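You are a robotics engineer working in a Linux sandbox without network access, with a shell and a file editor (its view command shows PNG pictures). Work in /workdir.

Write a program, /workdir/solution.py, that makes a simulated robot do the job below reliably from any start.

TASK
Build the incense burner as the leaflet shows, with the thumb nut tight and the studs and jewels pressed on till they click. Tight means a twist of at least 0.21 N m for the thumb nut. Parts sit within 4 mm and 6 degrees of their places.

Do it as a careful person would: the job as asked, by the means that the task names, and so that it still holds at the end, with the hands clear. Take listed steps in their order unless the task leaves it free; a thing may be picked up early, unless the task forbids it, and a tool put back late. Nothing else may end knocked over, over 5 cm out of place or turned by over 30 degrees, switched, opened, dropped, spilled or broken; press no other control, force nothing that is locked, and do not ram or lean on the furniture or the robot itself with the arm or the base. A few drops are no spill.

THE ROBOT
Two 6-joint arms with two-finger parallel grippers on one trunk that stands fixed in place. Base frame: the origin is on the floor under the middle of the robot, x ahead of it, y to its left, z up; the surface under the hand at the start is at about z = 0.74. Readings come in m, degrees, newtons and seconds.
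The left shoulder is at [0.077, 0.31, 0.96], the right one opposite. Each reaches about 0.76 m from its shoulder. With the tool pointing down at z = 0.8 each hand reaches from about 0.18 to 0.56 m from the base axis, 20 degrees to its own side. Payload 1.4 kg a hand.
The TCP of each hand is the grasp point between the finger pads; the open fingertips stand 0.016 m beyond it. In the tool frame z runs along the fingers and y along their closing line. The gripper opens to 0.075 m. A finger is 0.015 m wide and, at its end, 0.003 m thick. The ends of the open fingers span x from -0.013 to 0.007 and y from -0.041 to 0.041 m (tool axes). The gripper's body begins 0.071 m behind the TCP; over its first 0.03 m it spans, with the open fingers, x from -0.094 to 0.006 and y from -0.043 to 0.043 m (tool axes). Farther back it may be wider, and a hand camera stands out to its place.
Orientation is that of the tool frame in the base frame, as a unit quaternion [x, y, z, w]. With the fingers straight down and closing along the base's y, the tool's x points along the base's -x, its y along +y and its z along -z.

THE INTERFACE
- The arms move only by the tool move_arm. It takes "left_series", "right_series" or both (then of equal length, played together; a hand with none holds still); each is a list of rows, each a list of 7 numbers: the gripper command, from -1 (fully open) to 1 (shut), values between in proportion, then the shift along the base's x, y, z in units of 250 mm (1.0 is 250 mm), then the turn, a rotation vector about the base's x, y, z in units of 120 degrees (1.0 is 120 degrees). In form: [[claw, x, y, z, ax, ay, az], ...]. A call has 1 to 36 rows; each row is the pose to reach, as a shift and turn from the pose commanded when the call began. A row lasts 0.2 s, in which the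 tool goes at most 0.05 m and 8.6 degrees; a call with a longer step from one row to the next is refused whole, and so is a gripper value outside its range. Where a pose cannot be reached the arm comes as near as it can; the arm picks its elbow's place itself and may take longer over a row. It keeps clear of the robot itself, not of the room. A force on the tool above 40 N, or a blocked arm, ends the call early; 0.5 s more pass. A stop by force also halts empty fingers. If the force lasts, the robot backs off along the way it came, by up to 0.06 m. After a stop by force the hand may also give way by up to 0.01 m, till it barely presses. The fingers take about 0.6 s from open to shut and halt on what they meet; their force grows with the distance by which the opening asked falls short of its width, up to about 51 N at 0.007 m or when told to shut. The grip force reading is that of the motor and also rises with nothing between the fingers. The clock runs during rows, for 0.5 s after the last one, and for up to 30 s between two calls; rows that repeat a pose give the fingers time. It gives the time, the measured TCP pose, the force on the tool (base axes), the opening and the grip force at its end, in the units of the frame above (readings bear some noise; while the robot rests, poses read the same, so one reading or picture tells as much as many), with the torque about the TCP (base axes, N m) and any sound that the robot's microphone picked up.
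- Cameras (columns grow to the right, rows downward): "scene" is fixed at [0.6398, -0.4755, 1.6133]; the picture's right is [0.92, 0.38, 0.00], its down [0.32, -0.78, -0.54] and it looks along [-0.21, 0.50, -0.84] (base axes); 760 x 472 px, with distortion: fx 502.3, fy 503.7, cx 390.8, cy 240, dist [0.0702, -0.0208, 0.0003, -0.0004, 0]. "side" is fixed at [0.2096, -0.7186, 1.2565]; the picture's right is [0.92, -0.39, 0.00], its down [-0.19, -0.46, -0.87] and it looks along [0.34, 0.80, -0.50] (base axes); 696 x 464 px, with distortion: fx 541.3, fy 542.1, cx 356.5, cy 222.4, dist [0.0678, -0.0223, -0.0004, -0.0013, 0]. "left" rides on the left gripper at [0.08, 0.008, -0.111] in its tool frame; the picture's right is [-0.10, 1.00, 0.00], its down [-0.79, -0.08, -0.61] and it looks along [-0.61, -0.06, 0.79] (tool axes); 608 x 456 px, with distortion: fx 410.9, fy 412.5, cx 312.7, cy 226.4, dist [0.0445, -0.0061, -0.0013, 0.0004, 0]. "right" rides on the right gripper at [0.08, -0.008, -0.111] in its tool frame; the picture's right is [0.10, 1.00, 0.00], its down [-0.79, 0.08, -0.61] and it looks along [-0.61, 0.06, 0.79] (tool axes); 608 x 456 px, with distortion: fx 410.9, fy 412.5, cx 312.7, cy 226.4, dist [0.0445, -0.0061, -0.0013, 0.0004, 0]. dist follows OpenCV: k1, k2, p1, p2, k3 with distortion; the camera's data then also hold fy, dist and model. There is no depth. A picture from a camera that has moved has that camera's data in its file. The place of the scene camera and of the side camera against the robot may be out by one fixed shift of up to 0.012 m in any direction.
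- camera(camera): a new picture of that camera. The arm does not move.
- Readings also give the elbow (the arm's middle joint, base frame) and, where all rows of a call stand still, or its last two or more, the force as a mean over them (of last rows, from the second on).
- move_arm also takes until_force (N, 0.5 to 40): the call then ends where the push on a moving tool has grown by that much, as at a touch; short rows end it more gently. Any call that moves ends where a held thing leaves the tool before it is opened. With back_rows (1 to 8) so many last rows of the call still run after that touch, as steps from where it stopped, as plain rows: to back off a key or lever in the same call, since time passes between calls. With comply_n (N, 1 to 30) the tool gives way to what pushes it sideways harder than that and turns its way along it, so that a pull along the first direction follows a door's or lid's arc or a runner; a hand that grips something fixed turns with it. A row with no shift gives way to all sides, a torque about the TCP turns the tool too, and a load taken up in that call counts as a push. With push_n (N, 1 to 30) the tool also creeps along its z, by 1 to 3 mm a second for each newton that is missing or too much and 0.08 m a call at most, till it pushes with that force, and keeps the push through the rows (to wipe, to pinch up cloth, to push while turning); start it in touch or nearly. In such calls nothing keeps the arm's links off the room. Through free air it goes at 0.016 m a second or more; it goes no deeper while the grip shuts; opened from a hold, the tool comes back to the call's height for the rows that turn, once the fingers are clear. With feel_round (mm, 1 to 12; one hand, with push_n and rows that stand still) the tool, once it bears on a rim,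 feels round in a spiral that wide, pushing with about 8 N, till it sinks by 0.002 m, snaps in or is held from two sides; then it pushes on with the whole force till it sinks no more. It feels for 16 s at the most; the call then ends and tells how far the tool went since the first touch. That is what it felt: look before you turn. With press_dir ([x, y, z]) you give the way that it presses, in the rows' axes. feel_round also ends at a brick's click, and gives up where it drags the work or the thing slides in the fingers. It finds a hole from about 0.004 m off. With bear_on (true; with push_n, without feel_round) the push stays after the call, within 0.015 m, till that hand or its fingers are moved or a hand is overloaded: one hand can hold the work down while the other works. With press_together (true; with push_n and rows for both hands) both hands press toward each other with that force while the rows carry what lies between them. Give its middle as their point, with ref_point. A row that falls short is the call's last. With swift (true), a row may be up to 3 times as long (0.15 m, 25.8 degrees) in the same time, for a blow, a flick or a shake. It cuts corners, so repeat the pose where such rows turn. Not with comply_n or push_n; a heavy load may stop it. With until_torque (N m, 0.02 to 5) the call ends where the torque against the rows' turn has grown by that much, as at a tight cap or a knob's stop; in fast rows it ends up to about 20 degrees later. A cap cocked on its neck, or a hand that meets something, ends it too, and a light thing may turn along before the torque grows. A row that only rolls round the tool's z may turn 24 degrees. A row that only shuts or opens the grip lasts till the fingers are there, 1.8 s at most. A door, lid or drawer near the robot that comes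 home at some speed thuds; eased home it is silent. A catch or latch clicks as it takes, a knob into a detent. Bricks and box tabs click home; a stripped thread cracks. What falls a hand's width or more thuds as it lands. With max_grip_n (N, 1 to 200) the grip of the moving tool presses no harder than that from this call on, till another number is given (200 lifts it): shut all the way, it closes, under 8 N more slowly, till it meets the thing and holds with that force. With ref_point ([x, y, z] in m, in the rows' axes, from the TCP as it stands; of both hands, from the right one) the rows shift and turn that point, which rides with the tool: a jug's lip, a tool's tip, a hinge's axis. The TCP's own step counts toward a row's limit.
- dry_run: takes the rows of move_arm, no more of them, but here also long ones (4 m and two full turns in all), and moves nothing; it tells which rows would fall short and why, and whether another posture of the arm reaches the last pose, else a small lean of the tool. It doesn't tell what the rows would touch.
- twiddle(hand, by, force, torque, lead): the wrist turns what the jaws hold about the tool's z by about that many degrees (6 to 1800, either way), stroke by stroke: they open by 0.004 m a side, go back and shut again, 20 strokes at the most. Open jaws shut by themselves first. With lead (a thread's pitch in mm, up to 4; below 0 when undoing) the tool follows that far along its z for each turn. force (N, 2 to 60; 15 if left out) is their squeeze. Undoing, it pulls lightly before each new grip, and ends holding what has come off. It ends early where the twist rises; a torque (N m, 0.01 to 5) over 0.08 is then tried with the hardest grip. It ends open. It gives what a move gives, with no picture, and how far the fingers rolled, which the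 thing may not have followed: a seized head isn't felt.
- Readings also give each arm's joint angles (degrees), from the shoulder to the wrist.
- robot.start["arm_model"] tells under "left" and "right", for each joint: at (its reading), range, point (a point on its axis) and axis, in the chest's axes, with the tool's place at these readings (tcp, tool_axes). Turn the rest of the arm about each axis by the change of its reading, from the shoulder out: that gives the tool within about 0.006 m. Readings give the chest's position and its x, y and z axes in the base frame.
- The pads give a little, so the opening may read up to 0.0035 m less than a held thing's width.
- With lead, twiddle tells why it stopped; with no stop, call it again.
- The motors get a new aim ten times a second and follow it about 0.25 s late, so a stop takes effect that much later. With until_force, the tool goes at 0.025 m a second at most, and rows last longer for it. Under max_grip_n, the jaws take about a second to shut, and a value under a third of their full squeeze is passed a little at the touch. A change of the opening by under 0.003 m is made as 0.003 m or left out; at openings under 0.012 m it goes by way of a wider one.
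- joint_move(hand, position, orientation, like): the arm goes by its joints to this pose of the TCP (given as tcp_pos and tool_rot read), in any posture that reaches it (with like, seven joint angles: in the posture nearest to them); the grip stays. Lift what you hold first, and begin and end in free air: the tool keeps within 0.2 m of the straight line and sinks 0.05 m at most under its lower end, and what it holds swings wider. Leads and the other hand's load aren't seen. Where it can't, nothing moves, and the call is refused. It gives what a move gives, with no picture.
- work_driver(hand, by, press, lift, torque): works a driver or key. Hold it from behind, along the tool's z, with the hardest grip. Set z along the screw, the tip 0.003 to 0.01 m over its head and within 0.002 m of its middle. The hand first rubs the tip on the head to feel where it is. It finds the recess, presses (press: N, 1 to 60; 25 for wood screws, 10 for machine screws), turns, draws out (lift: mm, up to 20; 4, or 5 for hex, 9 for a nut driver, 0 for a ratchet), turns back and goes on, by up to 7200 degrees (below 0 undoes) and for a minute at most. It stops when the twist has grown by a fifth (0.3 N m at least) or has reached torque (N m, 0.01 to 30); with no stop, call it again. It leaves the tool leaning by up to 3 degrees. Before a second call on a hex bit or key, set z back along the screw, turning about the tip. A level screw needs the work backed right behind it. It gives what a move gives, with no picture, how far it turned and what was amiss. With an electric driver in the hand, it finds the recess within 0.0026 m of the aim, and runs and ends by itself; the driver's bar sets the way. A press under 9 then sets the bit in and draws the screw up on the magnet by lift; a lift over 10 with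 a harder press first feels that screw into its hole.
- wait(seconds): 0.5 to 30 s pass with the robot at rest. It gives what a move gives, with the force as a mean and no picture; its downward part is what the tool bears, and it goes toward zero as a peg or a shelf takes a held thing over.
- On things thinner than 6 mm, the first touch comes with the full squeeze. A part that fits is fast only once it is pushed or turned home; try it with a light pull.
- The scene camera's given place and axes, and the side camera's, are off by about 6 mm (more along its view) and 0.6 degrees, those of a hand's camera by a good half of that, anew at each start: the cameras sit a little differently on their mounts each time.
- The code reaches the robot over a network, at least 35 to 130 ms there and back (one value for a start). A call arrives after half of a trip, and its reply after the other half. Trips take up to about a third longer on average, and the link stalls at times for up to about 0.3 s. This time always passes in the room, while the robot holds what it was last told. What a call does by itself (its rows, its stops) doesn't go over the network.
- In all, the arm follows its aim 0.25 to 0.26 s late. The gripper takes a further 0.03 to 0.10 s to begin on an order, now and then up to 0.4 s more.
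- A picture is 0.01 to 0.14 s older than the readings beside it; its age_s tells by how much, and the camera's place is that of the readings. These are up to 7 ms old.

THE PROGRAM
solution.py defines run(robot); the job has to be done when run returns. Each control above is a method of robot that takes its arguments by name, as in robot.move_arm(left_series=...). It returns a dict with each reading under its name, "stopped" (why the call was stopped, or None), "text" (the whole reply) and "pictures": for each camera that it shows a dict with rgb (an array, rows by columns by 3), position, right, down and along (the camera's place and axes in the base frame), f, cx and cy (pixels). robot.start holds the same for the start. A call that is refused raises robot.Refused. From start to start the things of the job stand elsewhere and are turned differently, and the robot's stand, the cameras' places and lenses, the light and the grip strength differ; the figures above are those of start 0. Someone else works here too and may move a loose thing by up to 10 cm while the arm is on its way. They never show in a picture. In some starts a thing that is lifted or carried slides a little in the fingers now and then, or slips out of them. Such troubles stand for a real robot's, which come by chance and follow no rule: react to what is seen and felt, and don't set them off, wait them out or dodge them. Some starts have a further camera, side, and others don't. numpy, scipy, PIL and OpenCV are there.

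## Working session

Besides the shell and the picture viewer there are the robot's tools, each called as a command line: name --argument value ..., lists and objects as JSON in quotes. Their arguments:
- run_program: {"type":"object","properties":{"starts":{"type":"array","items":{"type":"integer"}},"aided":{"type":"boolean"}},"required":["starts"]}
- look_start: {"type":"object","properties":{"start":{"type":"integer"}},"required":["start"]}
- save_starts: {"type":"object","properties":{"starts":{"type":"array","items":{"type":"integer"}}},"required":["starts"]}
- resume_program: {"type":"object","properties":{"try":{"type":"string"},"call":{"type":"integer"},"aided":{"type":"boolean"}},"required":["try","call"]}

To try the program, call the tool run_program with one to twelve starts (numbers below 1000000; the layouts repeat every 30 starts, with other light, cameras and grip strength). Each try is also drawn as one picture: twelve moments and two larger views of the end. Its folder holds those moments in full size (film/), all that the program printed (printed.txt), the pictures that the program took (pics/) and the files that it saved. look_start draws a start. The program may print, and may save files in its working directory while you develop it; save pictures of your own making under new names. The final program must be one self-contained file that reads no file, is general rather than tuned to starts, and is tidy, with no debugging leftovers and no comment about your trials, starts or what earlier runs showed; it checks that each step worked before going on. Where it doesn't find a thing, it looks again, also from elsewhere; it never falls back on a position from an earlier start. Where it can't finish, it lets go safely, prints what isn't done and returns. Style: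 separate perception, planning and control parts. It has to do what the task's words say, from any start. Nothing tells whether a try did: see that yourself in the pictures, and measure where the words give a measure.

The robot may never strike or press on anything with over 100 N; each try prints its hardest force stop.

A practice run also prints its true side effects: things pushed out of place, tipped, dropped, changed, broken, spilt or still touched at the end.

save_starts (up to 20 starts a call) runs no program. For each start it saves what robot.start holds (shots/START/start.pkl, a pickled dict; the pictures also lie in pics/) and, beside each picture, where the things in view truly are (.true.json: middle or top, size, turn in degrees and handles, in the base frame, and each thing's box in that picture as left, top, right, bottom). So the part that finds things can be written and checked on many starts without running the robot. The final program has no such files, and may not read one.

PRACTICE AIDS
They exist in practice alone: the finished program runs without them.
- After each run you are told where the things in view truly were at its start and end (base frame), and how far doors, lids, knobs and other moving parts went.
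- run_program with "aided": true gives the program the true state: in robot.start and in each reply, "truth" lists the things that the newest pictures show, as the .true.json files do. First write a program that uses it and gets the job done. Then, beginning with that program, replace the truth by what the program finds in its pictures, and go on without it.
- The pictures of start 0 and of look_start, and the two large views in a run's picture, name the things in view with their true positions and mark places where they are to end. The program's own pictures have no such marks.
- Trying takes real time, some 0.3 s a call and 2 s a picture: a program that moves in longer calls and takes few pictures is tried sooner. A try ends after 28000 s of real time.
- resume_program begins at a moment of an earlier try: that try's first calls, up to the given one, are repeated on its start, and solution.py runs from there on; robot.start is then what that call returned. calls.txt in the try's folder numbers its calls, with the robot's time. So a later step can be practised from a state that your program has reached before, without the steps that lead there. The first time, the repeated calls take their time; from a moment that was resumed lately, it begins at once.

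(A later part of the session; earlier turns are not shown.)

```bash
cd /workdir; cat src/m_fitting.py src/n_job.py
```

```text
# =============================================================================
# Control: fitting a part on its seat
# =============================================================================


class Fitting:
    """Sets a held part on its seat: aims by eye, feels for the way in, and lowers it."""

    ATTEMPTS = 8
    AIM = 0.6 * MM
    REST_HEIGHT = 0.0

    def __init__(self, skills, side, seat, setting):
        self.skills, self.side, self.seat, self.setting = skills, side, seat, setting
        self.world, self.arms = skills.world, skills.arms
        self.load = skills.loads[side]
        self.thing = self.load.thing

    def tool_at(self, height, beside=0.0):
        return self.seat.pose @ shift(0, beside, height) @ self.setting.spin @ self.load.grasp.tool

    @property
    def height(self):
        return self.seat.error(self.thing)[2]

    def look(self):
        self.world.track(self.skills.confirm(self.side, self.world.foot), self.thing)

    def hover(self, above_gate, tolerance, beside=0.0):
        self.arms.settle(self.side, self.tool_at(self.seat.gate + above_gate, beside), self.seat.away, tolerance, 1.8 * MM)

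    def sink(self, depth):
        self.arms.glide(self.side, moved(self.arms.aim[self.side], -self.seat.away * depth), 4)
        self.world.touched(self.side)

    def rub(self, width, rows=24):
        """Swings the aim across the seat's axis, ever wider and in ever new directions."""
        aim, first = self.arms.aim[self.side], self.skills.planner.random.uniform(0, 360)
        swings = [(self.seat.pose @ turn_z(first + 17 * row))[:3, 0] * width * (0.4 + 0.6 * row / rows)
                  * math.sin(row * math.pi / 2) for row in range(1, rows + 1)]
        self.arms.send(self.side, [moved(aim, swing) for swing in swings])

    def bears_on_gate(self):
        """Books that the part rests beside its way in, which tells how deep it lies in the fingers."""
        sight = np.append(unit(self.thing.local[:3, 3] - self.world.cameras[self.side].local[:3, 3]), np.zeros(3))
        self.world.belief.loosen(self.thing, np.outer(sight, sight) * (2 * MM) ** 2)
        self.world.rests_at(self.thing, self.seat.base, self.seat.local @ shift(z=self.seat.gate))

    def is_in(self):
        return self.height < self.seat.gate - min(5 * MM, 0.3 * self.seat.gate)

    def enter(self):
        for attempt in range(self.ATTEMPTS):
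            self.hover(5 * MM, 2.5 * MM)
            self.look()
            self.hover(3 * MM, self.AIM)
            self.sink(9 * MM)
            if not self.is_in():
                self.rub((4 + attempt % 3) * MM)
            self.sink(9 * MM)
            self.look()
            if self.is_in():
                return
            self.bears_on_gate()
            self.sink(-18 * MM)
        raise Setback(f'the {self.thing.name} does not find its way in')

    def drive_home(self):
        if self.height > 12 * MM:
            self.arms.nudge(self.side, self.tool_at(6 * MM))
            self.world.touched(self.side)
            self.look()
        for attempt in range(4):
            if self.height > 0.8 * MM:
                self.arms.nudge(self.side, self.tool_at(-3 * MM))
                self.world.touched(self.side)
                self.look()
            if self.height < (2.5 + attempt) * MM:
                return
            self.rub(4 * MM, 12)
        raise Setback(f'the {self.thing.name} does not go down')

    def book_rest(self):
        """Takes the part to have dropped square onto its seat from where it was let go."""
        seat, thing = self.seat, self.thing
        error = seat.error(thing)
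        x, y = np.clip(error[:2], -seat.play, seat.play)
        rest = thing.shape.alike(seat.local @ shift(x, y, self.REST_HEIGHT) @ turn_z(math.degrees(error[5])), thing.local)
        across = min(seat.play / MM / 2, 1.5)
        sigmas = spread([across, across, 0.4 + 0.2 * self.REST_HEIGHT / MM], [0.4, 0.4, 2.5])
        self.world.belief.reset(thing, seat.base, rest, np.diag(sigmas ** 2))

    def run(self):
        self.skills.come_to(self.side, self.setting.tool, self.setting.lift, self.load.grasp.opened(8 * MM))
        self.look()
        self.enter()
        self.drive_home()
        self.skills.let_go(self.side, self.seat.base)
        self.book_rest()
        self.world.touched(self.side)
        self.skills.back_off(self.side)
        self.skills.inspect(self.side, self.thing)


class Placing(Fitting):
    """For parts that lie loose in their seats: centres them by eye just over it, and lets go without pressing."""

    def enter(self):
        self.hover(5 * MM, 2 * MM)
        self.look()

    def drive_home(self):
        for _ in range(3):
            self.arms.settle(self.side, self.tool_at(2 * MM), UP, self.AIM, 1.2 * MM)
            self.look()
            if self.height < 4 * MM and norm(self.seat.error(self.thing)[:2]) < 1.2 * MM:
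                return
        self.world.touched(self.side)
        raise Setback(f'the {self.thing.name} does not get to the middle of its seat')


class FineFitting(Fitting):
    """For small parts: first touches down beside the way in, to learn how the part lies in the fingers."""

    BESIDE = 5 * MM

    def enter(self):
        self.hover(4 * MM, 1.2 * MM, self.BESIDE)
        self.sink(14 * MM)
        self.look()
        self.bears_on_gate()
        self.sink(-15 * MM)
        super().enter()


class PressFitting(FineFitting):
    """Presses a stud or a jewel on till it clicks."""

    FORCES = (14, 21, 27, 32)
    STEEPEST_PUSH = 16  # from the vertical; a flatter push would slide the foot

    def drive_home(self):
        arms, away = self.arms, self.seat.away
        push = -(turn_z(heading(away)) @ turn_y(min(angle_between(away, UP), self.STEEPEST_PUSH)))[:3, 2]
        rest, clicks = moved(arms.aim[self.side], away * (13 * MM - self.seat.gate)), arms.clicks
        for force in self.FORCES:
            if arms.clicks == clicks:
                arms.bear(self.side, push * force, rest)
        arms.bear(self.side, np.zeros(3))
        self.world.touched(self.side)
        self.look()
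        if arms.clicks == clicks:
            raise Setback(f'the {self.thing.name} has not clicked')


class ScrewFitting(FineFitting):
    """Sets the thumb nut on the rod and turns it until the thread has it."""

    REST_HEIGHT = 5.5 * MM

    def enter(self):
        self.arms.turn(self.side, self.seat.pose, Tightening.HALF_STROKE)
        self.setting.spin = SHAPES['nut'].alike(np.eye(4), inverse(self.seat.pose) @ self.thing.pose)
        self.look()
        super().enter()

    def drive_home(self):
        self.arms.turn(self.side, self.seat.pose, -2 * Tightening.HALF_STROKE)
        self.sink(-6 * MM)


class Twisting:
    """Turns a part that sits on the rod, bearing on it so that the foot does not turn along."""

    FIRM_PUSH = 22.0

    def __init__(self, skills, thing, seat):
        self.skills, self.world, self.arms, self.thing, self.seat = skills, skills.world, skills.arms, thing, seat
        planner = skills.planner
        self.station = cheapest(
            planner.station(planner.obstacles(side, [thing]), seat, grasp, 10 * MM).then(grasp.cost, side=side, grasp=grasp)
            for side in SIDES for grasp in GRASPS[thing.name] if grasp.seats)
        if not self.station:
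            raise Setback(f'no hand reaches the {thing.name}')
        self.side, self.grasp = self.station.side, self.station.grasp
        self.hand = self.world.hands[self.side]
        skills.park(OTHER[self.side])

    def bear(self, force):
        self.arms.bear(self.side, -UP * force)

    def turn(self, angle, **options):
        self.arms.turn(self.side, self.seat.pose, angle, **options)

    def look(self):
        self.world.touched(self.side)
        for thing in self.world.landmarks():
            self.world.belief.loosen(thing, sliding(0, 2.5))
        return self.skills.confirm(self.side, self.world.foot)


class Tightening(Twisting):
    """Runs the thumb nut down stroke by stroke, and tightens it."""

    HALF_STROKE = 90
    STROKES = 22
    TOUCHING_TWIST, FINAL_TWIST = 0.12, 0.44
    LIGHT_PUSH = 6.0

    @property
    def twist(self):
        return self.arms.reply[f'{self.side}_wrist_torque'][2]

    def grip(self):
        """Winds the open hand back and takes hold of the nut."""
        nut = self.thing
        self.turn(self.HALF_STROKE + self.hand.joints[5])
        self.world.belief.loosen(nut, np.diag(spread([0, 0, 0.6], 0) ** 2))
        self.world.track(self.look(), nut)
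        upright = self.seat.pose @ shift(z=self.seat.error(nut)[2])
        tool = nut.shape.alike(upright, self.hand.pose @ inverse(self.grasp.tool)) @ self.grasp.tool
        self.arms.settle(self.side, tool, UP, 1.5 * MM, 1.8 * MM)
        self.arms.set_gap(self.side, 0.0)
        if abs(self.hand.gap - self.grasp.width) > 4 * MM:
            raise Setback('the nut is not in the fingers')

    def quick_stroke(self):
        """Tells whether the nut has met the washer."""
        self.bear(self.LIGHT_PUSH)
        try:
            self.turn(-2 * self.HALF_STROKE, until_torque=self.TOUCHING_TWIST)
        except Setback:
            return True
        self.bear(0)
        return False

    def firm_stroke(self):
        """Turns on in small steps; tells whether the twist has come up to the final one."""
        self.bear(self.FIRM_PUSH)
        turned = 0.0
        while self.twist < self.FINAL_TWIST and turned < 2 * self.HALF_STROKE:
            step = 3.5 if self.twist > 0.18 else 6.5
            self.turn(-step)
            turned += step
        tight = self.twist >= self.FINAL_TWIST
        self.turn(5)
        self.bear(0)
        return tight

    def run(self):
        arms, side, opened = self.arms, self.side, self.grasp.opened(12 * MM)
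        arms.gap_asked[side] = opened
        self.skills.come_to(side, self.station.tool, self.station.lift, opened)
        stages = [self.quick_stroke, self.firm_stroke]
        for _ in range(self.STROKES):
            self.grip()
            if stages[0]():
                del stages[0]
            arms.set_gap(side, opened)
            if not stages:
                self.skills.back_off(side)
                return
        raise Setback('the nut does not get tight')


class Squaring(Twisting):
    """Turns the capital, which the nut drags round within its play, back into line with the foot."""

    NEAR_ENOUGH = 1.5

    @property
    def askew(self):
        return math.degrees(self.seat.error(self.thing)[5])

    def run(self):
        spin = self.thing.shape.alike(np.eye(4), inverse(self.thing.pose) @ self.seat.pose @ self.station.spin)
        self.look()
        self.skills.close_on(self.side, self.thing, self.grasp.spun(spin), self.station.lift)
        self.bear(self.FIRM_PUSH)
        self.look()
        step = 0.0
        for _ in range(8):
            if abs(self.askew) > self.NEAR_ENOUGH:
                step = -math.copysign(3, self.askew)
                self.turn(step)
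                self.look()
        self.turn(-step)
        self.bear(0)
        self.skills.back_off(self.side)
        self.look()


# =============================================================================
# The job
# =============================================================================

ROD_TOP, THREAD_TOP = 143.5, 164


class Step:
    """A line of the leaflet: parts of one kind go to these places on another part. Lengths are millimetres."""

    def __init__(self, name, base, places, rise, gate, play, fitting=Fitting):
        self.name, self.base, self.places, self.fitting = name, base, places, fitting
        self.measures = rise * MM, gate * MM, play * MM

    def seats(self, world):
        return [Seat(self.name, world.named(self.base)[0], place, *self.measures) for place in self.places]


def on_rod(name, height, top=ROD_TOP, fitting=Fitting):
    return Step(name, 'foot', [at_mm(0, 0, height)], THREAD_TOP + 14 - height, top - height, 0.5, fitting)


CAPITAL, NUT = on_rod('capital', 119.7), on_rod('nut', 151.7, THREAD_TOP, ScrewFitting)
LEAFLET = [
    Step('stud', 'foot', [q @ STUD_SEAT for q in QUARTERS], 25, 10, 0.3, PressFitting),
    Step('jewel', 'foot', [q @ JEWEL_SEAT for q in QUARTERS], 22, 5.7, 0.3, PressFitting),
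    on_rod('band', 44), on_rod('bead', 54), on_rod('band', 86), on_rod('neck', 96), CAPITAL,
    on_rod('washer', 145.7, THREAD_TOP), NUT,
    Step('body', 'capital', [at_mm(0, 0, 10)], 50, 16, 1.2),
    Step('liner', 'body', [at_mm(0, 0, 56.3)], 58, 8, 5.5, Placing),
    Step('grate', 'liner', [at_mm(0, 0, 3.6)], 55, 25, 3.6, Placing),
    Step('lid', 'liner', [at_mm(0, 0, 28.4)], 30, 7.6, 2.2, Placing),
]


class Job:
    MOVES_PER_CHORE = 20
    MOST_ASKEW = math.radians(2.7)

    def __init__(self, robot):
        self.skills = Skills(robot)
        self.world, self.planner = self.skills.world, self.skills.planner
        self.site, self.nut_tight = None, False

    def picks(self, thing):
        return [pick for pick in self.planner.picks(thing) if pick.side in self.skills.free_sides()]

    def bring(self, side, seats):
        """Gets a held part into a hand that reaches one of the seats; gives that hand, the seat and the setting."""
        skills, planner = self.skills, self.planner
        load = skills.loads[side]
        setting = cheapest(planner.setting(load.thing, side, load.grasp, seat).then(0, seat=seat) for seat in seats)
        if setting:
            return setting.then(0, side=side)
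        meeting = cheapest(planner.meeting(load.thing, side, load.grasp, seat) for seat in seats[:4])
        if not meeting:
            return Option()
        skills.pass_over(side, meeting)
        load = skills.loads[OTHER[side]]
        return cheapest(planner.setting(load.thing, OTHER[side], load.grasp, seat).then(0, seat=seat, side=OTHER[side])
                        for seat in seats)

    def put_aside(self, side, seats=()):
        thing = self.skills.loads[side].thing
        keep_clear = [] if self.site is None else [Thing(self.world.foot.shape, self.site)]
        setting = (self.bring(side, seats)
                   or self.bring(side, self.planner.table_seats(thing, self.planner.free_spots(thing, [side], keep_clear))))
        if not setting:
            raise Setback(f'there is no room to put the {thing.name} down')
        self.skills.lay_down(setting.side, setting)

    def move(self, option, what):
        if not option:
            raise Setback(f'the {what} cannot be taken')
        self.skills.pick(option.side, option.thing, option.grasp)
        if option.seat.base is None:
            self.put_aside(option.side, [option.seat])

    def place_foot(self, spins=None):
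        """Stands the foot where both arms can work on it, once the parts that lie there are out of the way."""
        planner, foot = self.planner, self.world.foot
        site = planner.site(foot)
        if not site:
            raise Setback('there is no room for the foot')
        self.site = site.pose
        for thing in site.in_the_way:
            picks = self.picks(thing)
            spots = planner.free_spots(thing, [cheapest(picks).side] if picks else SIDES, [Thing(foot.shape, site.pose)], 3)
            self.move(cheapest(planner.carry(picks, seat) for seat in planner.table_seats(thing, spots)), thing.name)
        seat = Seat('foot', None, foot.shape.alike(site.pose, foot.pose), 2 * HOVER, spins=spins)
        self.move(planner.carry(self.picks(foot), seat), 'foot')

    def turn_foot(self, seats):
        foot = self.world.foot
        standing, spins = foot.local, []
        for spin in QUARTERS[1:]:
            foot.local = standing @ spin
            spins += [spin] if any(map(self.planner.reaches, seats)) else []
        foot.local = standing
        self.place_foot(spins)

    def fetch(self, name, seats):
        planner = self.planner
        things = [thing for thing in self.world.named(name) if self.world.is_loose(thing)]
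        if not things:
            return self.skills.search(name)
        picks = min(map(self.picks, things), key=lambda each: cheapest(each).cost)
        if not picks:
            self.skills.lose(things[0])
            return self.skills.search(name)
        option = cheapest(planner.straight(picks, seat) for seat in seats)
        if option.cost > 2 * STRAINED:
            option = planner.relay(picks[0].thing, picks, seats[0]) or option
        return self.move(option, name)

    def advance(self, step, seats):
        """Makes the next move toward filling one of the seats."""
        skills = self.skills
        for side, load in list(skills.loads.items()):
            if load.thing.name != step.name:
                self.put_aside(side)
        if self.site is None or (step.base == 'foot' and norm((self.world.foot.pose - self.site)[:3, 3]) > 0.03):
            self.place_foot()
        handy = list(filter(self.planner.reaches, seats))
        if not handy and len(step.places) > 1:
            return self.turn_foot(seats)
        if not skills.loads:
            self.fetch(step.name, handy or seats)
        for side in list(skills.loads):
            setting = self.bring(side, handy or seats)
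            if not setting:
                return self.put_aside(side)
            step.fitting(skills, setting.side, setting.seat, setting).run()
        return None

    def occupant(self, seat):
        return next((thing for thing in self.world.named(seat.name)
                     if thing.parent is seat.base and norm(seat.error(thing)[:3]) < 15 * MM), None)

    def tighten(self, seat):
        Tightening(self.skills, self.occupant(seat), seat).run()
        self.nut_tight = True

    def square_up(self, seat):
        Squaring(self.skills, self.occupant(seat), seat).run()

    def chores(self):
        """Yields what is still to be done, in the leaflet's order: words for it, a method and its arguments."""
        for step in LEAFLET:
            seats = step.seats(self.world)
            empty = [seat for seat in seats if self.occupant(seat) is None]
            if empty:
                yield f'fit {len(empty)} more {step.name}', self.advance, (step, empty)
            if step is NUT:
                if not self.nut_tight:
                    yield 'tighten the nut', self.tighten, seats
                seat, = CAPITAL.seats(self.world)
                capital = self.occupant(seat)
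                if abs(seat.error(capital)[5]) > self.MOST_ASKEW and self.world.riders(capital) == [capital]:
                    yield 'square up the capital', self.square_up, [seat]

    def build(self):
        """Works through the chores; after a setback it clears up and goes about the chore another way."""
        moves, trouble = collections.Counter(), None
        for words in iter(lambda: next(self.chores(), [None])[0], None):
            if moves[words] == self.MOVES_PER_CHORE:
                raise Setback(f'could not {words}: {trouble}')
            self.planner.unrest = 0.4 * moves[words]
            moves[words] += 1
            try:
                self.skills.recover()
                for _, method, arguments in itertools.islice(self.chores(), 1):
                    method(*arguments)
            except Setback as setback:
                trouble = setback

    def withdraw(self):
        """Puts down whatever is still held, and takes the hands clear of the work."""
        for _ in range(5):
            try:
                self.skills.recover()
                for side in list(self.skills.loads):
                    self.put_aside(side)
                for side in SIDES:
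                    self.skills.park(side)
                return
            except Setback:
                self.planner.unrest += 0.4


def run(robot):
    job = Job(robot)
    try:
        job.skills.survey()
        job.build()
        print('The incense burner is built.')
    except Setback as setback:
        print(f'The incense burner is not finished from this step of the leaflet on: {setback}.')
    job.withdraw()
```

```bash
cd /workdir; cat src/j_plans.py src/i_routes.py
```

```text
# =============================================================================
# Planning: grasps, seats, and ways to bring a part to its seat
# =============================================================================

HOVER = 35 * MM
STRAINED = 6.0  # the cost from which a move is better made another way
FINGER_CORNERS = FINGER_OUTLINE[[0, 1, 3]] * [1, 0, 1]


class Grasp:
    """A way to hold a part: the tool's pose in the part's frame, and the side from which the hand comes."""

    def __init__(self, tool, away, width, cost, seats, inside):
        self.tool, self.away, self.width, self.cost, self.seats, self.inside = tool, away, width, cost, seats, inside

    def opened(self, play):
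        return min(self.width + (-play if self.inside else play), FULL_GAP)

    def spun(self, spin):
        return Grasp(spin @ self.tool, spin[:3, :3] @ self.away, self.width, self.cost, self.seats, self.inside)


def grasps(width, floor, tilts, place=np.eye(4), spins=(0,), cost=0.0, seats=True, inside=False):
    """Grasps on the z axis of `place`, fingertips at `floor`; `tilts` are the least, the best and the most."""
    found = []
    for spin, tilt in itertools.product(spins, range(tilts[0], tilts[2] + 1, 5)):
        attitude = tool_attitude(spin, tilt) @ shift(*-PAD)
        tool = place @ shift(z=floor * MM - apply(attitude, FINGER_CORNERS)[:, 2].min()) @ attitude
        found.append(Grasp(tool, place[:3, 2], width * MM, cost + ((tilt - tilts[1]) / 25) ** 2, seats, inside))
    return found


GRASPS = {
    'foot': grasps(11.8, 123, (0, 15, 45)) + grasps(5.8, 154, (0, 15, 45), cost=3.0),
    'stud': grasps(14, 2.2, (-25, 15, 35)) + grasps(4.4, 2.5, (-40, 5, 90), turn_y(180), seats=False),
    'jewel': grasps(15.8, 1.8, (-25, 10, 50)),
    'band': grasps(37.6, 2, (-35, -5, 50)),
    'bead': grasps(47.6, 9, (-35, -5, 50)),
    'neck': grasps(55.4, 11, (-35, -5, 50)),
    'capital': grasps(47, 12.5, (-25, 0, 50)),
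    'washer': grasps(25.8, 1.2, (-25, 0, 50)),
    'nut': grasps(28.4, 5.5, (0, 0, 0)) + grasps(28.4, 4, (5, 5, 50), seats=False),
    'body': grasps(7.7, -20, (5, 20, 55), at_mm(0, 38.5, 89.6) @ turn_x(-6.4), (0, 180)),
    'liner': (grasps(41, 17, (10, 20, 45), inside=True)
              + grasps(30.4, -6, (0, 20, 60), at_mm(-38, 0, 35.5), cost=1.0, seats=False)),
    'grate': grasps(12.6, 9, (5, 20, 50)),
    'lid': grasps(17.4, 34, (0, 15, 55), spins=range(0, 90, 15)),
}


class Seat:
    """Where a part belongs on another thing or, with no base, on the table.

    The part is brought to `rise` above it, meets its peg or hole at `gate` above it,
    and has `play` to either side once it is on.
    """

    def __init__(self, name, base, local, rise, gate=0.0, play=0.0, spins=None):
        self.name, self.base, self.local, self.rise, self.gate, self.play = name, base, local, rise, gate, play
        self.spins = spins or spins_of(SHAPES[name])

    @property
    def pose(self):
        return self.local if self.base is None else self.base.pose @ self.local

    @property
    def away(self):
        return UP if self.base is None else self.pose[:3, 2]

    def error(self, thing):
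        """How a thing is off the seat, as a twist in the seat's axes."""
        return twist_between(np.eye(4), thing.shape.alike(inverse(self.pose) @ thing.pose, np.eye(4)))


class Option:
    """A planned move with its cost; it is false where no move was found."""

    def __init__(self, cost=math.inf, **details):
        self.cost = cost
        self.__dict__.update(details)

    def __bool__(self):
        return bool(self.cost < math.inf)

    def then(self, cost, **details):
        return Option(**{**self.__dict__, **details, 'cost': self.cost + cost})


def cheapest(options):
    return min(options, key=lambda option: option.cost, default=Option())


def cheapest_after(options, extra_cost):
    """The cheapest option once a further, dearly computed cost is added."""
    best = Option()
    for option in sorted(options, key=lambda o: o.cost):
        if option.cost >= best.cost:
            break
        best = cheapest([best, option.then(extra_cost(option))])
    return best


def pick_rise(thing):
    return 60 * MM if thing.name == 'foot' else HOVER


def spins_of(shape):
    return [turn_z(angle) for angle in range(0, 360, shape.period or 15)]


def along_pads(tool, direction):
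    return unit(direction - tool[:3, 1] * (direction @ tool[:3, 1]))


def gap_cost(gap):
    return math.inf if gap < 1.5 * MM else (max(0.0, 7 - gap / MM) / 3) ** 2 + (max(0.0, 16 - gap / MM) / 16) ** 2


class Planner:
    def __init__(self, world, room):
        self.world, self.room = world, room
        self.random = np.random.default_rng(0)
        self.unrest = 0.0  # chance costs, so that what has failed is not done the same way again

    def obstacles(self, side, but=(), other_joints=PARKED):
        return Obstacles(self.world, self.room, side, but, other_joints)

    def posture_cost(self, side, *tools):
        hand = self.world.hands[side]
        to_model, cost = inverse(hand.stand), 0.0
        for tool in tools:
            joints = solve_joints(side, to_model @ tool, -10)
            if joints is None:
                return math.inf
            joints = joints - hand.offsets
            margins = np.minimum(joints - JOINT_LOW, JOINT_HIGH - joints)
            if margins.min() < 3:
                return math.inf
            cost = max(cost, ((np.maximum([15, 15, 30, 18, 20, 20] - margins, 0) / 13) ** 2).sum()
                       + (joints[4] / 60) ** 2 + (joints[5] / 110) ** 2)
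        return cost

    def crowding_cost(self, obstacles, tool, lift, gap):
        """What it costs that things are near the hand on its way along `lift`."""
        hand = obstacles.hand
        balls = hand.balls(hand.joints_for(tool), gap)
        balls[FINGERS:, 3] += 6 * MM
        heights = np.linspace(5 * MM, norm(lift), 2 + int(norm(lift) / 0.025))
        swept = np.concatenate([balls + np.append(unit(lift) * height, 0) for height in heights])
        if (balls[:, 2] - balls[:, 3]).min() < TABLE_Z:
            return math.inf
        return gap_cost(obstacles.gaps(swept).min())

    def station(self, obstacles, seat, grasp, play):
        """The best of a shape's like-looking spins for a hand to work at a seat."""
        options, pose, away = [], seat.pose, seat.away
        for spin in seat.spins:
            tool = pose @ spin @ grasp.tool
            lift = along_pads(tool, away) * seat.rise
            cost = self.posture_cost(obstacles.hand.side, tool, moved(tool, lift)) + (tool[:3, 1] @ away / 0.6) ** 2
            options.append(Option(cost + self.unrest * self.random.random(), spin=spin, tool=tool, lift=lift))
        return cheapest_after(options, lambda o: self.crowding_cost(obstacles, o.tool, o.lift, grasp.opened(play)))

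    def picks(self, thing, pose=None):
        """All ways to take a thing from the table, where it is or where it might be put."""
        lying = Seat(thing.name, None, thing.pose if pose is None else pose, pick_rise(thing))
        found = []
        for side in SIDES:
            obstacles = self.obstacles(side, [thing])
            for grasp in GRASPS[thing.name]:
                station = self.station(obstacles, lying, grasp, 14 * MM)
                if station:
                    found.append(Option(station.cost + grasp.cost, thing=thing, side=side,
                                        grasp=grasp.spun(station.spin), passes=False))
        return found

    def setting(self, thing, side, grasp, seat):
        if seat.base is not None and not grasp.seats:
            return Option()
        return self.station(self.obstacles(side, self.world.riders(thing)), seat, grasp, 8 * MM)

    def carry(self, picks, seat):
        """The best way for one hand to take a thing and set it on a seat."""
        return cheapest_after(picks, lambda p: self.setting(p.thing, p.side, p.grasp, seat).cost).then(0, seat=seat)

    def meeting(self, thing, side, held, seat, samples=2500):
        """Where one hand can pass a thing to the other, so that this one can set it on the seat."""
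        taker, pairs = OTHER[side], []
        for grasp in GRASPS[thing.name]:
            cost = grasp.cost + self.setting(thing, taker, grasp, seat).cost
            for spun in map(grasp.spun, spins_of(thing.shape)) if cost < math.inf else ():
                relative = inverse(held.tool) @ spun.tool
                gap = ball_gaps(carried(relative, hand_balls(spun.width, ARM_GUARD)),
                                hand_balls(held.opened(3 * MM), ARM_GUARD)).min()
                pairs.append(Option(cost + gap_cost(gap + 2 * MM) + 0.5 * relative[1, 1] ** 2, grasp=spun))
        least = cheapest(pairs).cost
        pairs = [pair for pair in pairs if pair.cost < least + 1.2]
        options, to_part = [], inverse(held.tool)
        low = [self.room.near + 0.06, -0.2, 0.80, 10, 20, -115]
        high = [0.52, 0.2, 1.05, 110, 100, 115]
        for x, y, z, inward, tilt, roll in self.random.uniform(low, high, (samples if pairs else 0, 6)):
            giving = shift(x, y, z) @ tool_attitude(-inward * SIDES[side], tilt) @ turn_z(roll)
            cost = self.posture_cost(side, giving, moved(giving, (giving @ to_part)[:3, :3] @ held.away * HOVER))
            for pair in self.random.choice(pairs, 4) if cost < 2.5 else ():
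                pose = giving @ to_part
                taking, lift = pose @ pair.grasp.tool, pose[:3, :3] @ pair.grasp.away * HOVER
                options.append(pair.then(cost + self.posture_cost(taker, taking, moved(taking, lift)) + 7 * (z - 0.8),
                                         giving=giving, taking=taking, lift=lift))
        around = {each: self.obstacles(each, [thing]) for each in SIDES}

        def crowding(option):
            stops = [(side, option.giving), (side, moved(option.giving, -option.lift)),
                     (taker, option.taking), (taker, moved(option.taking, option.lift))]
            gaps = [around[each].clearance(self.world.hands[each].joints_for(tool)) for each, tool in stops]
            return gap_cost(min(gaps) - 12 * MM)
        return cheapest_after(options, crowding)

    def pass_over(self, picks, seat):
        """The best way to take a thing with one hand and set it on a seat with the other."""
        firsts = [cheapest(p for p in picks if p.side == side and p.grasp.away[2] < 0) for side in SIDES]
        best = cheapest_after(firsts, lambda p: self.meeting(p.thing, p.side, p.grasp, seat, 600).cost)
        return best.then(0, seat=seat, passes=True)

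    def free_spots(self, thing, sides, keep_clear=(), wanted=5):
        """Clear places on the table that are handy for these arms."""
        radius = thing.shape.radius
        spots = np.array([cell for cell in self.world.cells[::2, ::2].reshape(-1, 3)
                          if self.room.holds(cell[0], cell[1], radius + 0.02)])
        taken = np.concatenate([cloud_balls(t.shape, t.pose) for t in [*self.world.things, *keep_clear] if t is not thing])
        gaps = ball_gaps(np.column_stack([spots * [1, 1, 0], np.full(len(spots), radius)]), taken * [1, 1, 0, 0])
        costs = (np.maximum(0.06 - gaps, 0) / 0.03) ** 2 + 1e3 * (gaps < 0.025)
        for side in sides:
            costs += ((np.linalg.norm((spots - arm_base(side))[:, :2], axis=1) - 0.36) / 0.1) ** 2
        costs += 2 * np.linalg.norm(spots - thing.middle, axis=1)
        chosen = []
        for index in np.argsort(costs)[:np.count_nonzero(costs < 1e3)]:
            if len(chosen) < wanted and all(norm(spots[index] - other) > 0.05 for other in chosen):
                chosen.append(spots[index])
        return [spot * [1, 1, 0] for spot in chosen]

    def table_seats(self, thing, spots):
        yaws = range(0, thing.shape.period or 1, 30)
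        return [Seat(thing.name, None, moved(resting(thing.shape, USUAL_TILTS.get(thing.name, (0,))[0], yaw), spot), HOVER)
                for spot in spots for yaw in yaws]

    def straight(self, picks, seat):
        return self.carry(picks, seat) or self.pass_over(picks, seat)

    def relay(self, thing, picks, seat):
        """The best way to put a thing down where it can then be taken to its seat."""
        options = []
        for sides in (['left'], ['right'], SIDES):
            for stop in self.table_seats(thing, self.free_spots(thing, sides, wanted=2)):
                options.append(self.straight(picks, stop))
        return cheapest_after(options, lambda o: self.straight(self.picks(thing, o.seat.pose), seat).cost)

    def reaches(self, seat):
        """Whether either hand could work at a seat without strain."""
        return any(grasp.cost + self.station(self.obstacles(side), seat, grasp, 8 * MM).cost < STRAINED
                   for side in SIDES for grasp in GRASPS[seat.name] if grasp.seats)

    def viewpoint(self, point, sides):
        """Where one of these hands has a near view of a point."""
        options = []
        for side, turn, tilt, distance in itertools.product(sides, (-50, -25, 0, 25, 50), (0, 15, 30, 45), (0.11, 0.18)):
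            azimuth = heading(point - arm_base(side)) + turn
            tool = shift(*point) @ tool_attitude(azimuth, tilt) @ shift(0.46 * distance - 0.03, 0, -distance)
            cost = self.posture_cost(side, tool) + 10 * distance + (tilt / 40) ** 2 + self.unrest * self.random.random()
            options.append(Option(cost, side=side, tool=tool))
        return cheapest_after(options, lambda o: gap_cost(
            self.obstacles(o.side).clearance(self.world.hands[o.side].joints_for(o.tool)) - 0.02))

    def site(self, foot):
        """Where the foot is handy for both arms, with the loose parts that lie in the way there."""
        others = list(filter(self.world.is_loose, self.world.things))
        clouds = [apply(t.pose, t.shape.cloud) for t in others]
        half, nut = foot.shape.high[0], at_mm(0, 0, 180) @ GRASPS['nut'][0].tool
        options = []
        for x, y in self.world.cells[..., :2].reshape(-1, 2):
            reaches = {side: norm((arm_base(side) - [x, y, 0])[:2]) for side in SIDES}
            nearer = min(reaches, key=reaches.get)
            if reaches[nearer] < 0.44 and self.room.holds(x, y, half + 0.015):
                pose = shift(x, y, TABLE_Z)
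                gaps = [np.abs(cloud[:, :2] - [x, y]).max(1).min() - half for cloud in clouds]
                in_the_way = [t for t, gap in zip(others, gaps) if gap < (0.02 if t.name in GRASPS else 0.012)]
                if all(t.name in GRASPS for t in in_the_way):
                    cost = 0.6 * self.posture_cost(nearer, pose @ turn_z(heading(pose[:3, 3] - arm_base(nearer))) @ nut)
                    cost += (max(0.0, reaches[OTHER[nearer]] - 0.42) / 0.07) ** 2 + 0.5 * len(in_the_way)
                    cost += sum(max(0.0, 0.04 - gap) for gap in gaps if gap > 0.02) / 0.08 + 2 * max(0.0, -y)
                    options.append(Option(cost, pose=pose, in_the_way=in_the_way))
        return cheapest(options)


# =============================================================================
# Planning: clearance and routes
# =============================================================================

PARKED = np.array([0.0, -15, 117.5, 77.5, 0, 0])
ARM_GUARD = 38 * MM  # the robot keeps its arms this far apart, all but the fingers


class Room:
    """The table's edges, the walls beside it and the leaflet on it, from where bare table was seen."""

    LEAFLET_WIDTH, LEAFLET_TOP, LEAFLET_LEAN = 0.40, 1.03, math.radians(28)
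    PLATFORM_FRONT, PLATFORM_MIDDLE, PLATFORM_HALF = 0.15, 0.835, 0.03

    def __init__(self, world):
        bare = cv2.morphologyEx((world.seen_bare > 0).astype(np.uint8), cv2.MORPH_OPEN, np.ones((3, 3), np.uint8))
        xs, ys = world.cells[:, 0, 0], world.cells[0, :, 1]
        self.near = xs[np.argmax(bare.sum(1) > 25)]
        columns = np.flatnonzero(bare.sum(0) > 6)
        self.right, self.left = (ys[columns[0]], ys[columns[-1]]) if len(columns) else (-0.35, 0.45)
        far = np.maximum((bare * xs[:, None]).max(0), 0.64)
        width = round(self.LEAFLET_WIDTH / world.CELL)
        starts = [i for i in range(len(ys) - width) if self.right <= ys[i] <= self.left - self.LEAFLET_WIDTH]
        fronts = np.array([np.percentile(far[i:i + width], 90) for i in starts] or [0.64])
        self.front = fronts.min()
        blocked = ys[starts][fronts < self.front + 0.015] if starts else np.array([-1.0, 1.0])
        self.leaflet = blocked.min(), blocked.max() + self.LEAFLET_WIDTH

    def holds(self, x, y, radius):
        """Whether something that wide has room on the table there."""
        return self.near + radius < x < self.front - radius and self.right + radius < y < self.left - radius

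    def distance(self, points):
        x, y, z = points.T
        sides = np.minimum(y - min(self.right - 0.05, -0.40), max(self.left + 0.02, 0.46) - y)
        leaflet = np.maximum.reduce([
            (self.front - x) * math.cos(self.LEAFLET_LEAN) + (z - TABLE_Z) * math.sin(self.LEAFLET_LEAN),
            self.leaflet[0] - y, y - self.leaflet[1], z - self.LEAFLET_TOP])
        platform = np.maximum(x - self.PLATFORM_FRONT, np.abs(z - self.PLATFORM_MIDDLE) - self.PLATFORM_HALF)
        base = arm_base('left')
        shoulders = np.maximum(np.hypot(x - base[0], np.abs(y) - base[1]) - 0.06, z - base[2] - 0.06)
        return np.minimum.reduce([sides, leaflet, platform, shoulders])


def ball_gaps(balls, others):
    """For each ball, its distance to the nearest of the others."""
    a, b = balls[:, :3], others[:, :3]
    squares = (a * a).sum(1)[:, None] + (b * b).sum(1) - 2 * a @ b.T
    return (np.sqrt(np.maximum(squares, 0)) - others[:, 3]).min(1) - balls[:, 3]


def cloud_balls(shape, pose):
    return np.column_stack([apply(pose, shape.cloud), np.zeros(len(shape.cloud))])


class Obstacles:
    """What one arm has to keep clear of, with the other arm where it is or at the joints given."""

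    def __init__(self, world, room, side, but=(), other_joints=None):
        self.hand, self.room = world.hands[side], room
        self.other_arm = world.hands[OTHER[side]].balls(other_joints)
        self.other_arm[FINGERS:, 3] += ARM_GUARD
        self.things = [(inverse(thing.pose), thing.shape, thing.middle) for thing in world.things
                       if thing not in but and not thing.rides_on(self.hand)]
        self.load = np.concatenate([np.zeros((0, 4))] + [
            cloud_balls(thing.shape, inverse(self.hand.pose) @ thing.pose) for thing in world.riders(self.hand)])

    def gaps(self, balls):
        """For the balls of an arm, fingers first: the distance to the nearest obstacle other than the table top."""
        centres, radii = balls[:, :3], balls[:, 3]
        distance = self.room.distance(centres)
        for to_local, shape, middle in self.things:
            near = ((centres - middle) ** 2).sum(1) < (shape.size + radii + 0.04) ** 2
            if near.any():
                distance[near] = np.minimum(distance[near], shape.distance(apply(to_local, centres[near])))
        gaps = np.minimum(distance - radii, ball_gaps(balls, self.other_arm))
        limbs = slice(FINGERS, len(self.other_arm))
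        gaps[limbs] = np.minimum(gaps[limbs], ball_gaps(balls[limbs], self.other_arm[:FINGERS]) - ARM_GUARD)
        return gaps

    def clearance(self, joints):
        balls = np.concatenate([self.hand.balls(joints), carried(self.hand.pose_at(joints), self.load)])
        return min(self.gaps(balls).min(), (balls[:, 2] - balls[:, 3]).min() - TABLE_Z)


def joint_distance(a, b):
    """Roughly how far the hand's parts move between two postures."""
    return norm(np.radians(b - a) * [0.45, 0.45, 0.4, 0.24, 0.17, 0.13])


def way_into_the_open(obstacles, joints):
    """Short steps, each the one that gains most room, by which an arm gets out of a tight place."""
    way = [joints]
    while len(way) < 6 and obstacles.clearance(way[-1]) < 0.04:
        pose = obstacles.hand.pose_at(way[-1])
        steps = [way[-1] + step * 0.025 / joint_distance(0, step) for step in np.concatenate([np.eye(6), -np.eye(6)])]
        steps += [obstacles.hand.joints_for(moved(pose, step * 0.025)) for step in np.concatenate([np.eye(3), -np.eye(3)])]
        best = max([way[-1]] + [step for step in steps if step is not None and joint_margin(step) > 0], key=obstacles.clearance)
        if best is way[-1]:
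            break
        way.append(best)
    return way[1:]


def ways_up(obstacles, joints):
    """Ways, as lists of postures, on which a route may leave a posture or, backwards, arrive at it."""
    hand, ways = obstacles.hand, [[]]
    escape = way_into_the_open(obstacles, joints)
    for before, height in [([], 0.04), ([], 0.09), (escape, 0.0), (escape, 0.12), (escape, 0.22)]:
        pose = hand.pose_at((before or [joints])[-1])
        inward = unit((arm_base(hand.side) - pose[:3, 3]) * [1, 1, 0])
        raised = [hand.joints_for(moved(pose, (UP + inward * back) * height), 2) for back in (0, 0.3, 0.6, 1.0, 1.6)]
        ways += [before + [posture] for posture in raised if posture is not None][:1]
    return ways


def plan_route(obstacles, goal):
    """Postures to pass through on a clear way to the goal, or None; a roomy way is preferred."""
    start = obstacles.hand.joints
    ends = [(joints, obstacles.clearance(joints) - 3 * MM) for joints in (start, goal)]

    @functools.cache
    def passable(a, b, margin):
        postures = np.linspace(a, b, int(joint_distance(np.array(a), np.array(b)) / 0.018) + 3)[1:]
        return all(obstacles.clearance(joints) > min(margin, *(gap + 9 * margin * joint_distance(end, joints) for end, gap in ends))
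                   for joints in postures)

    def length(route):
        return sum(joint_distance(a, b) + 0.03 for a, b in zip(route, route[1:]))

    if passable(tuple(start), tuple(goal), 0.022):
        return [goal]
    drawn_in = [[np.concatenate([end[:1], bent, [0, end[5]]]) for end in (start, goal)]
                for bent in ((15, 85, 55), (-5, 90, 70), (-15, 110, 70), (-10, 100, 10))]
    routes = sorted(([start] + up + over + down[::-1] + [goal]
                     for up, down in itertools.product(ways_up(obstacles, start), ways_up(obstacles, goal))
                     for over in [[]] + drawn_in + [[(a + b) / 2] for a, b in drawn_in]), key=length)
    return next((route[1:] for margin in (0.022, 0.008) for route in routes
                 if all(passable(tuple(a), tuple(b), margin) for a, b in zip(route, route[1:]))), None)
```

```bash
cd /workdir; cat dev/lg.sh; N=60 W=260 dev/lg.sh 026_start103 84 99 "  fit"
```

```text
#!/bin/bash
# lg.sh run from to [exclude regex]
awk -v a=$2 -v b=$3 'match($0,/^\[[0-9]+\]/){n=substr($0,2,RLENGTH-2)+0} n>=a&&n<=b' /workdir/runs/$1/log.txt | grep -v "allow a turn\|~~\|\^^" | grep -v "${4:-zzzz}" | tr -s ' ' | sed 's/\[ /[/g;s/ \]/]/g;s/\. / /g;s/\.\]/]/g' | cut -c1-${W:-170} | head -${N:-70}
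[84] nudge r [-0.6 0.8 2.5] -> [-0.2 -1.1 -0.4 -0.3 -0.2 -0.1] F [0.8, 1.0, -0.2]
[85] nudge r [-0.2 -1.1 -0.4] -> [-0.1 -0.8 -0.8 -0.2 0.2 -0.1] F [-0.5, -0.6, -0.7]
[86] nudge r [-0.1 -0.8 -0.8] -> [-0 0.5 -0.8 0 -0 0] F [0.1, 0.1, -1.5]
[86] hover stud AT [0.5 0 2.2 -0 -0 0] F [0.1, 0.1, -1.5]
[87] sink stud AT [0.7 -0.7 -2.1 -0 -0.1 -0] F [-1.5, -1.2, 2.1]
[89] rub stud AT [0.9 -0.1 -2.9 -0 -0.3 0] F [-1.7, -2.0, 2.6]
[90] sink stud AT [0.8 -0.3 -5.2 -0 -0.3 -0] F [-3.1, -4.4, 8.6]
[91] look stud AT [0.9 -0.3 -4.2 -0 -0.3 -0] F [-3.1, -4.4, 8.6]
[92] TEXT move_arm None ["right hand out of reach, approached as far as the arm can: row 4 (row 4: the arm would meet the robot's body; short by 0.015 m and 3.0 degrees)"]
[92] ## SETBACK the right arm was stopped (out of reach)
[93] ## fit stud right cost 0.5 tilt 33 [60 27 126 -9 1 3]
[94] TEXT move_arm None ["right hand out of reach, approached as far as the arm can: row 1 (row 1: the arm would meet the robot's body; short by 0.012 m and 1.0 degrees)"]
[94] ## SETBACK the right arm was stopped (out of reach)
[94] ## fit stud right cost 0.5 tilt 33 [32 26 126 -6 16 -21]
[95] TEXT move_arm None ['heard: thud']
[98] ## SETBACK the foot is not where it was
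[99] ## SETBACK a move was refused (row 1 steps farther than a row can; nothing moved)
[99] ## SETBACK a move was refused (row 1 steps farther than a row can; nothing moved)
[99] ## SETBACK a move was refused (row 1 steps farther than a row can; nothing moved)
[99] ## SETBACK could not fit 4 more stud: a move was refused (row 1 steps farther than a row can; nothing moved)
[99] ## SKIP
[99] ## SETBACK a move was refused (row 1 steps farther than a row can; nothing moved)
[99] ## SETBACK a move was refused (row 1 steps farther than a row can; nothing moved)
[99] ## SETBACK a move was refused (row 1 steps farther than a row can; nothing moved)
[99] ## SETBACK a move was refused (row 1 steps farther than a row can; nothing moved)
[99] ## SETBACK a move was refused (row 1 steps farther than a row can; nothing moved)
[99] ## SETBACK a move was refused (row 1 steps farther than a row can; nothing moved)
[99] ## SETBACK could not fit 4 more jewel: a move was refused (row 1 steps farther than a row can; nothing moved)
[99] ## SKIP
[99] ## SETBACK a move was refused (row 1 steps farther than a row can; nothing moved)
[99] ## SETBACK a move was refused (row 1 steps farther than a row can; nothing moved)
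[99] ## SETBACK a move was refused (row 1 steps farther than a row can; nothing moved)
[99] ## SETBACK a move was refused (row 1 steps farther than a row can; nothing moved)
[99] ## SETBACK a move was refused (row 1 steps farther than a row can; nothing moved)
[99] ## SETBACK a move was refused (row 1 steps farther than a row can; nothing moved)
[99] ## SETBACK could not fit 1 more band: a move was refused (row 1 steps farther than a row can; nothing moved)
[99] ## GAVE UP
[99] ## SETBACK a move was refused (row 1 steps farther than a row can; nothing moved)
[99] ## SETBACK a move was refused (row 1 steps farther than a row can; nothing moved)
[99] ## SETBACK a move was refused (row 1 steps farther than a row can; nothing moved)
[99] ## SETBACK a move was refused (row 1 steps farther than a row can; nothing moved)
[99] ## SETBACK a move was refused (row 1 steps farther than a row can; nothing moved)
[99] cpu 33
```

```bash
cd /workdir; for s in 100 101 102 104 105; do echo "== $s"; grep 'TEXT' runs/026_start$s/log.txt | grep -v snap | cut -c1-250 | head -9; done; cat src/d_robot.py
```

```text
== 100
[107]    TEXT move_arm None ["left hand out of reach, approached as far as the arm can: row 4 (row 4: the arm would meet the robot's body; short by 0.005 m and 1.0 degrees)"]
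[110]    TEXT move_arm stopped in row 6 (left hand): the held thing left the tool; the commanded pose is now the measured one ['heard: thud', 'stopped in row 6 (left hand): the held thing left the tool; the commanded pose is now the measured one']
[247]    TEXT move_arm None ["right hand out of reach, approached as far as the arm can: row 3 (row 3: the arm would meet the robot's body; short by 0.019 m and 4.0 degrees)"]
[248]    TEXT move_arm None ["right hand out of reach, approached as far as the arm can: row 1 (row 1: the arm would meet the robot's body; short by 0.007 m and 0.0 degrees)"]
[249]    TEXT move_arm None ["right hand out of reach, approached as far as the arm can: row 1 (row 1: the arm would meet the robot's body; short by 0.008 m and 0.0 degrees)"]
[250]    TEXT move_arm None ["right hand out of reach, approached as far as the arm can: row 1 (row 1: the arm would meet the robot's body; short by 0.008 m and 0.0 degrees)"]
[251]    TEXT move_arm None ["right hand out of reach, approached as far as the arm can: row 1 (row 1: the arm would meet the robot's body; short by 0.008 m and 0.0 degrees)"]
[252]    TEXT move_arm None ["right hand out of reach, approached as far as the arm can: row 1 (row 1: the arm would meet the robot's body; short by 0.008 m and 0.0 degrees)"]
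[253]    TEXT move_arm None ["right hand out of reach, approached as far as the arm can: row 1 (row 1: the arm would meet the robot's body; short by 0.008 m and 0.0 degrees)"]
== 101
[351]    TEXT move_arm None ["right hand out of reach, approached as far as the arm can: row 1 (row 1: the arm would meet the robot's body; short by 0.003 m and 1.0 degrees)"]
[352]    TEXT move_arm None ["right hand out of reach, approached as far as the arm can: row 1 (row 1: the arm would meet the robot's body; short by 0.008 m and 0.0 degrees)"]
[353]    TEXT move_arm None ["right hand out of reach, approached as far as the arm can: row 1 (row 1: the arm would meet the robot's body; short by 0.008 m and 0.0 degrees)"]
[355]    TEXT move_arm None ["right hand out of reach, approached as far as the arm can: row 1 (row 1: the arm would meet the robot's body; short by 0.022 m and 4.0 degrees)"]
== 102
[397]    TEXT move_arm None ["right hand out of reach, approached as far as the arm can: row 4 (row 4: the arm would meet the robot's body; short by 0.011 m and 2.0 degrees)"]
[398]    TEXT move_arm None ["right hand out of reach, approached as far as the arm can: row 1 (row 1: the arm would meet the robot's body; short by 0.005 m and 0.0 degrees)"]
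[399]    TEXT move_arm None ["right hand out of reach, approached as far as the arm can: row 1 (row 1: the arm would meet the robot's body; short by 0.006 m and 0.0 degrees)"]
[400]    TEXT move_arm None ["right hand out of reach, approached as far as the arm can: row 1 (row 1: the arm would meet the robot's body; short by 0.006 m and 0.0 degrees)"]
[401]    TEXT move_arm None ["right hand out of reach, approached as far as the arm can: row 1 (row 1: the arm would meet the robot's body; short by 0.006 m and 0.0 degrees)"]
[402]    TEXT move_arm None ["right hand out of reach, approached as far as the arm can: row 2 (row 2: the arm would meet the robot's body; short by 0.01 m and 0.0 degrees)"]
[404]    TEXT move_arm None ["right hand out of reach, approached as far as the arm can: row 1 (row 1: the arm would meet the robot's body; short by 0.006 m and 0.0 degrees)"]
== 104
[193]    TEXT move_arm None ['heard: pop']
[515]    TEXT move_arm stopped in row 3 (left hand): the torque grew by the amount asked; the commanded pose is now the measured one ['stopped in row 3 (left hand): the torque grew by the amount asked; the commanded pose is now the measured one']
== 105
[202]    TEXT move_arm stopped in row 1 (left hand): the force on the tool passed its limit at 40 N (the readings are from after the stop); the commanded pose is now the measured one ['stopped in row 1 (left hand): the force on the tool passed its li
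[208]    TEXT move_arm None ['heard: pop, thud, thud']
# =============================================================================
# The robot's model
# =============================================================================

SIDES = {'left': 1, 'right': -1}
OTHER = {'left': 'right', 'right': 'left'}
FULL_GAP = 75 * MM
PAD = np.array([0, 0, 11]) * MM

# Joints: base turn, shoulder, elbow, wrist pitch, wrist yaw, wrist roll.
JOINT_LOW = np.array([-100.0, -60, 22, -88, -80, -118])
JOINT_HIGH = np.array([100.0, 118, 172, 88, 80, 118])
SHOULDER_OUT, UPPER_ARM, WRIST_LINK = 0.02, 0.264, 0.074
FOREARM, FOREARM_KINK = math.hypot(0.245, 0.06), math.atan2(0.06, 0.245)
WRIST_TO_TCP = np.array([0.044, 0.0, 0.1663])
LINK_MASSES = np.array([0.0, 1.2, 0.85, 0.46, 0.35, 0.6])
JOINT_STIFFNESS = np.array([80.0, 80, 80, 10, 10, 10])  # N m per radian of the motors
JOINT_SAG = np.array([0.04, 0.04, 0.06, 0.5, 0.8, 0.5])  # degrees per N m behind the encoders

# What a hand's camera sees of one finger's outline; y counts from the pad.
FINGER_OUTLINE = np.array([(-31.1, 0.8, -13.0), (-5.6, -0.2, 15.0), (5.5, 0.15, 16.3), (6.3, 2.6, 16.7),
                           (6.35, 7.5, -11.3), (6.5, 20.7, -43.4)]) * MM
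FINGER_BASE = np.array([(6, 2, -71), (6, 25, -71), (6, 24, -52), (-60, 2, -55), (-60, 24, -58)]) * MM


def arm_base(side):
    return np.array([0.06, 0.3 * SIDES[side], 0.96])


def joints_from_reading(side, angles):
    sign = -SIDES[side]
    return np.array([sign * angles[0], angles[1], angles[3], angles[4], sign * (90 - angles[5]), sign * angles[6]])


def arm_chain(side, joints):
    """The tool's pose, a point on each joint's axis, and those axes."""
    turn, shoulder, elbow, pitch, yaw, roll = np.radians(joints)
    out = np.array([math.cos(turn), math.sin(turn), 0.0])
    across = np.array([-out[1], out[0], 0.0])

    def leaning(angle):
        return out * math.sin(angle) + UP * math.cos(angle)

    link, link_up = leaning(shoulder + elbow + pitch), leaning(shoulder + elbow + pitch - math.pi / 2)
    points = np.cumsum([arm_base(side), out * SHOULDER_OUT, leaning(shoulder) * UPPER_ARM,
                        leaning(shoulder + elbow - FOREARM_KINK) * FOREARM, link * WRIST_LINK, 0 * UP], 0)
    z, level_y = link * math.cos(yaw) + across * math.sin(yaw), across * math.cos(yaw) - link * math.sin(yaw)
    tool = np.eye(4)
    tool[:3, 0] = level_y * math.sin(roll) - link_up * math.cos(roll)
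    tool[:3, 1] = level_y * math.cos(roll) + link_up * math.sin(roll)
    tool[:3, 2] = z
    tool[:3, 3] = points[5] + tool[:3, :3] @ WRIST_TO_TCP
    return tool, points, np.array([UP, across, across, across, link_up, z])


def tool_pose(side, joints):
    return arm_chain(side, joints)[0]


def arm_jacobian(side, joints):
    tool, points, axes = arm_chain(side, joints)
    return np.concatenate([np.cross(axes, tool[:3, 3] - points), axes], 1).T


def solve_joints(side, tool, margin=0.0):
    """Joint angles for a tool pose, or None if they come nearer than `margin` to a limit."""
    x, y, z = tool[:3, 3] - tool[:3, :3] @ WRIST_TO_TCP - arm_base(side)
    turn = math.atan2(y, x)
    c, s = math.cos(turn), math.sin(turn)
    sideways = tool[1, :3] * c - tool[0, :3] * s
    yaw = math.asin(max(-1.0, min(1.0, sideways[2])))
    roll = math.atan2(sideways[0], sideways[1])
    dip = math.atan2(-tool[2, 2], tool[0, 2] * c + tool[1, 2] * s)
    reach, rise = math.hypot(x, y) - SHOULDER_OUT - WRIST_LINK * math.cos(dip), z + WRIST_LINK * math.sin(dip)
    cosine = (reach ** 2 + rise ** 2 - UPPER_ARM ** 2 - FOREARM ** 2) / (2 * UPPER_ARM * FOREARM)
    if abs(cosine) > 1:
        return None
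    bend = math.acos(cosine)
    shoulder = math.atan2(reach, rise) - math.atan2(FOREARM * math.sin(bend), UPPER_ARM + FOREARM * cosine)
    elbow = bend + FOREARM_KINK
    joints = np.degrees([turn, shoulder, elbow, dip + math.pi / 2 - shoulder - elbow, yaw, roll])
    return joints if joint_margin(joints) >= margin else None


def joint_margin(joints):
    return min((joints - JOINT_LOW).min(), (JOINT_HIGH - joints).min())


def tool_attitude(azimuth, tilt):
    """Fingers down, then swung forward by `tilt`; the camera is behind them, seen along `azimuth`."""
    return turn_z(azimuth) @ turn_y(180 - tilt)


def gravity_torques(side, joints):
    tool, points, axes = arm_chain(side, joints)
    centres = np.array([points[0], (points[1] + points[2]) / 2, (points[2] + points[3]) / 2, points[4],
                        apply(tool, [-0.044, 0, -0.136]), apply(tool, [-0.024, 0, -0.076])])
    weights = np.outer(LINK_MASSES, -9.81 * UP)
    return np.array([axes[j] @ np.cross(centres[j:] - points[j], weights[j:]).sum(0) for j in range(6)])


def _finger_balls():
    balls = []
    for z, back in ((14.8, -4.5), (11, -8), (6.5, -12), (1, -16.5), (-6, -22), (-15, -28), (-27, -36), (-43, -46),
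                    (-59, -54)):
        radius = np.interp(-z, [-16, 11, 43, 59], [1.3, 3.75, 10.3, 12])
        count = math.ceil((6.4 - radius - back) / (1.3 * radius + 2)) + 1
        balls += [(x, radius, z, radius) for x in np.linspace(6.4 - radius, back, count)]
    return np.array(balls) * MM


# The hand as balls (x, y, z, radius): one finger, then its rail, motor, and camera on its stalk.
FINGER_BALLS = _finger_balls()
FINGERS = 2 * len(FINGER_BALLS)
PALM_BALLS = np.array([(x, y, -87, 17) for x in (-10, -33, -56, -79) for y in (-33, -11, 11, 33)]
                      + [(-44, 0, z, 35) for z in (-125, -160)]
                      + [(12, 0, -148, 11), (34, 0, -141, 11), (56, 0, -134, 11), (86, 0, -121, 28)]) * MM


def hand_balls(gap, guard=0.0):
    finger = FINGER_BALLS + [0, gap / 2, 0, 0]
    return np.concatenate([finger, finger * [1, -1, 1, 1], PALM_BALLS + [0, 0, 0, guard]])


def link_balls(points, axes):
    """Balls round the elbow, the forearm, the wrist and the motor that stands out from it."""
    centres = np.concatenate([np.linspace(points[2], points[3], 6), np.linspace(points[3], points[4], 3)[1:],
                              [points[4] + 0.055 * axes[4]]])
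    return np.column_stack([centres, np.full(len(centres), 0.045)])


def carried(pose, balls):
    return np.column_stack([apply(pose, balls[:, :3]), balls[:, 3]])
```

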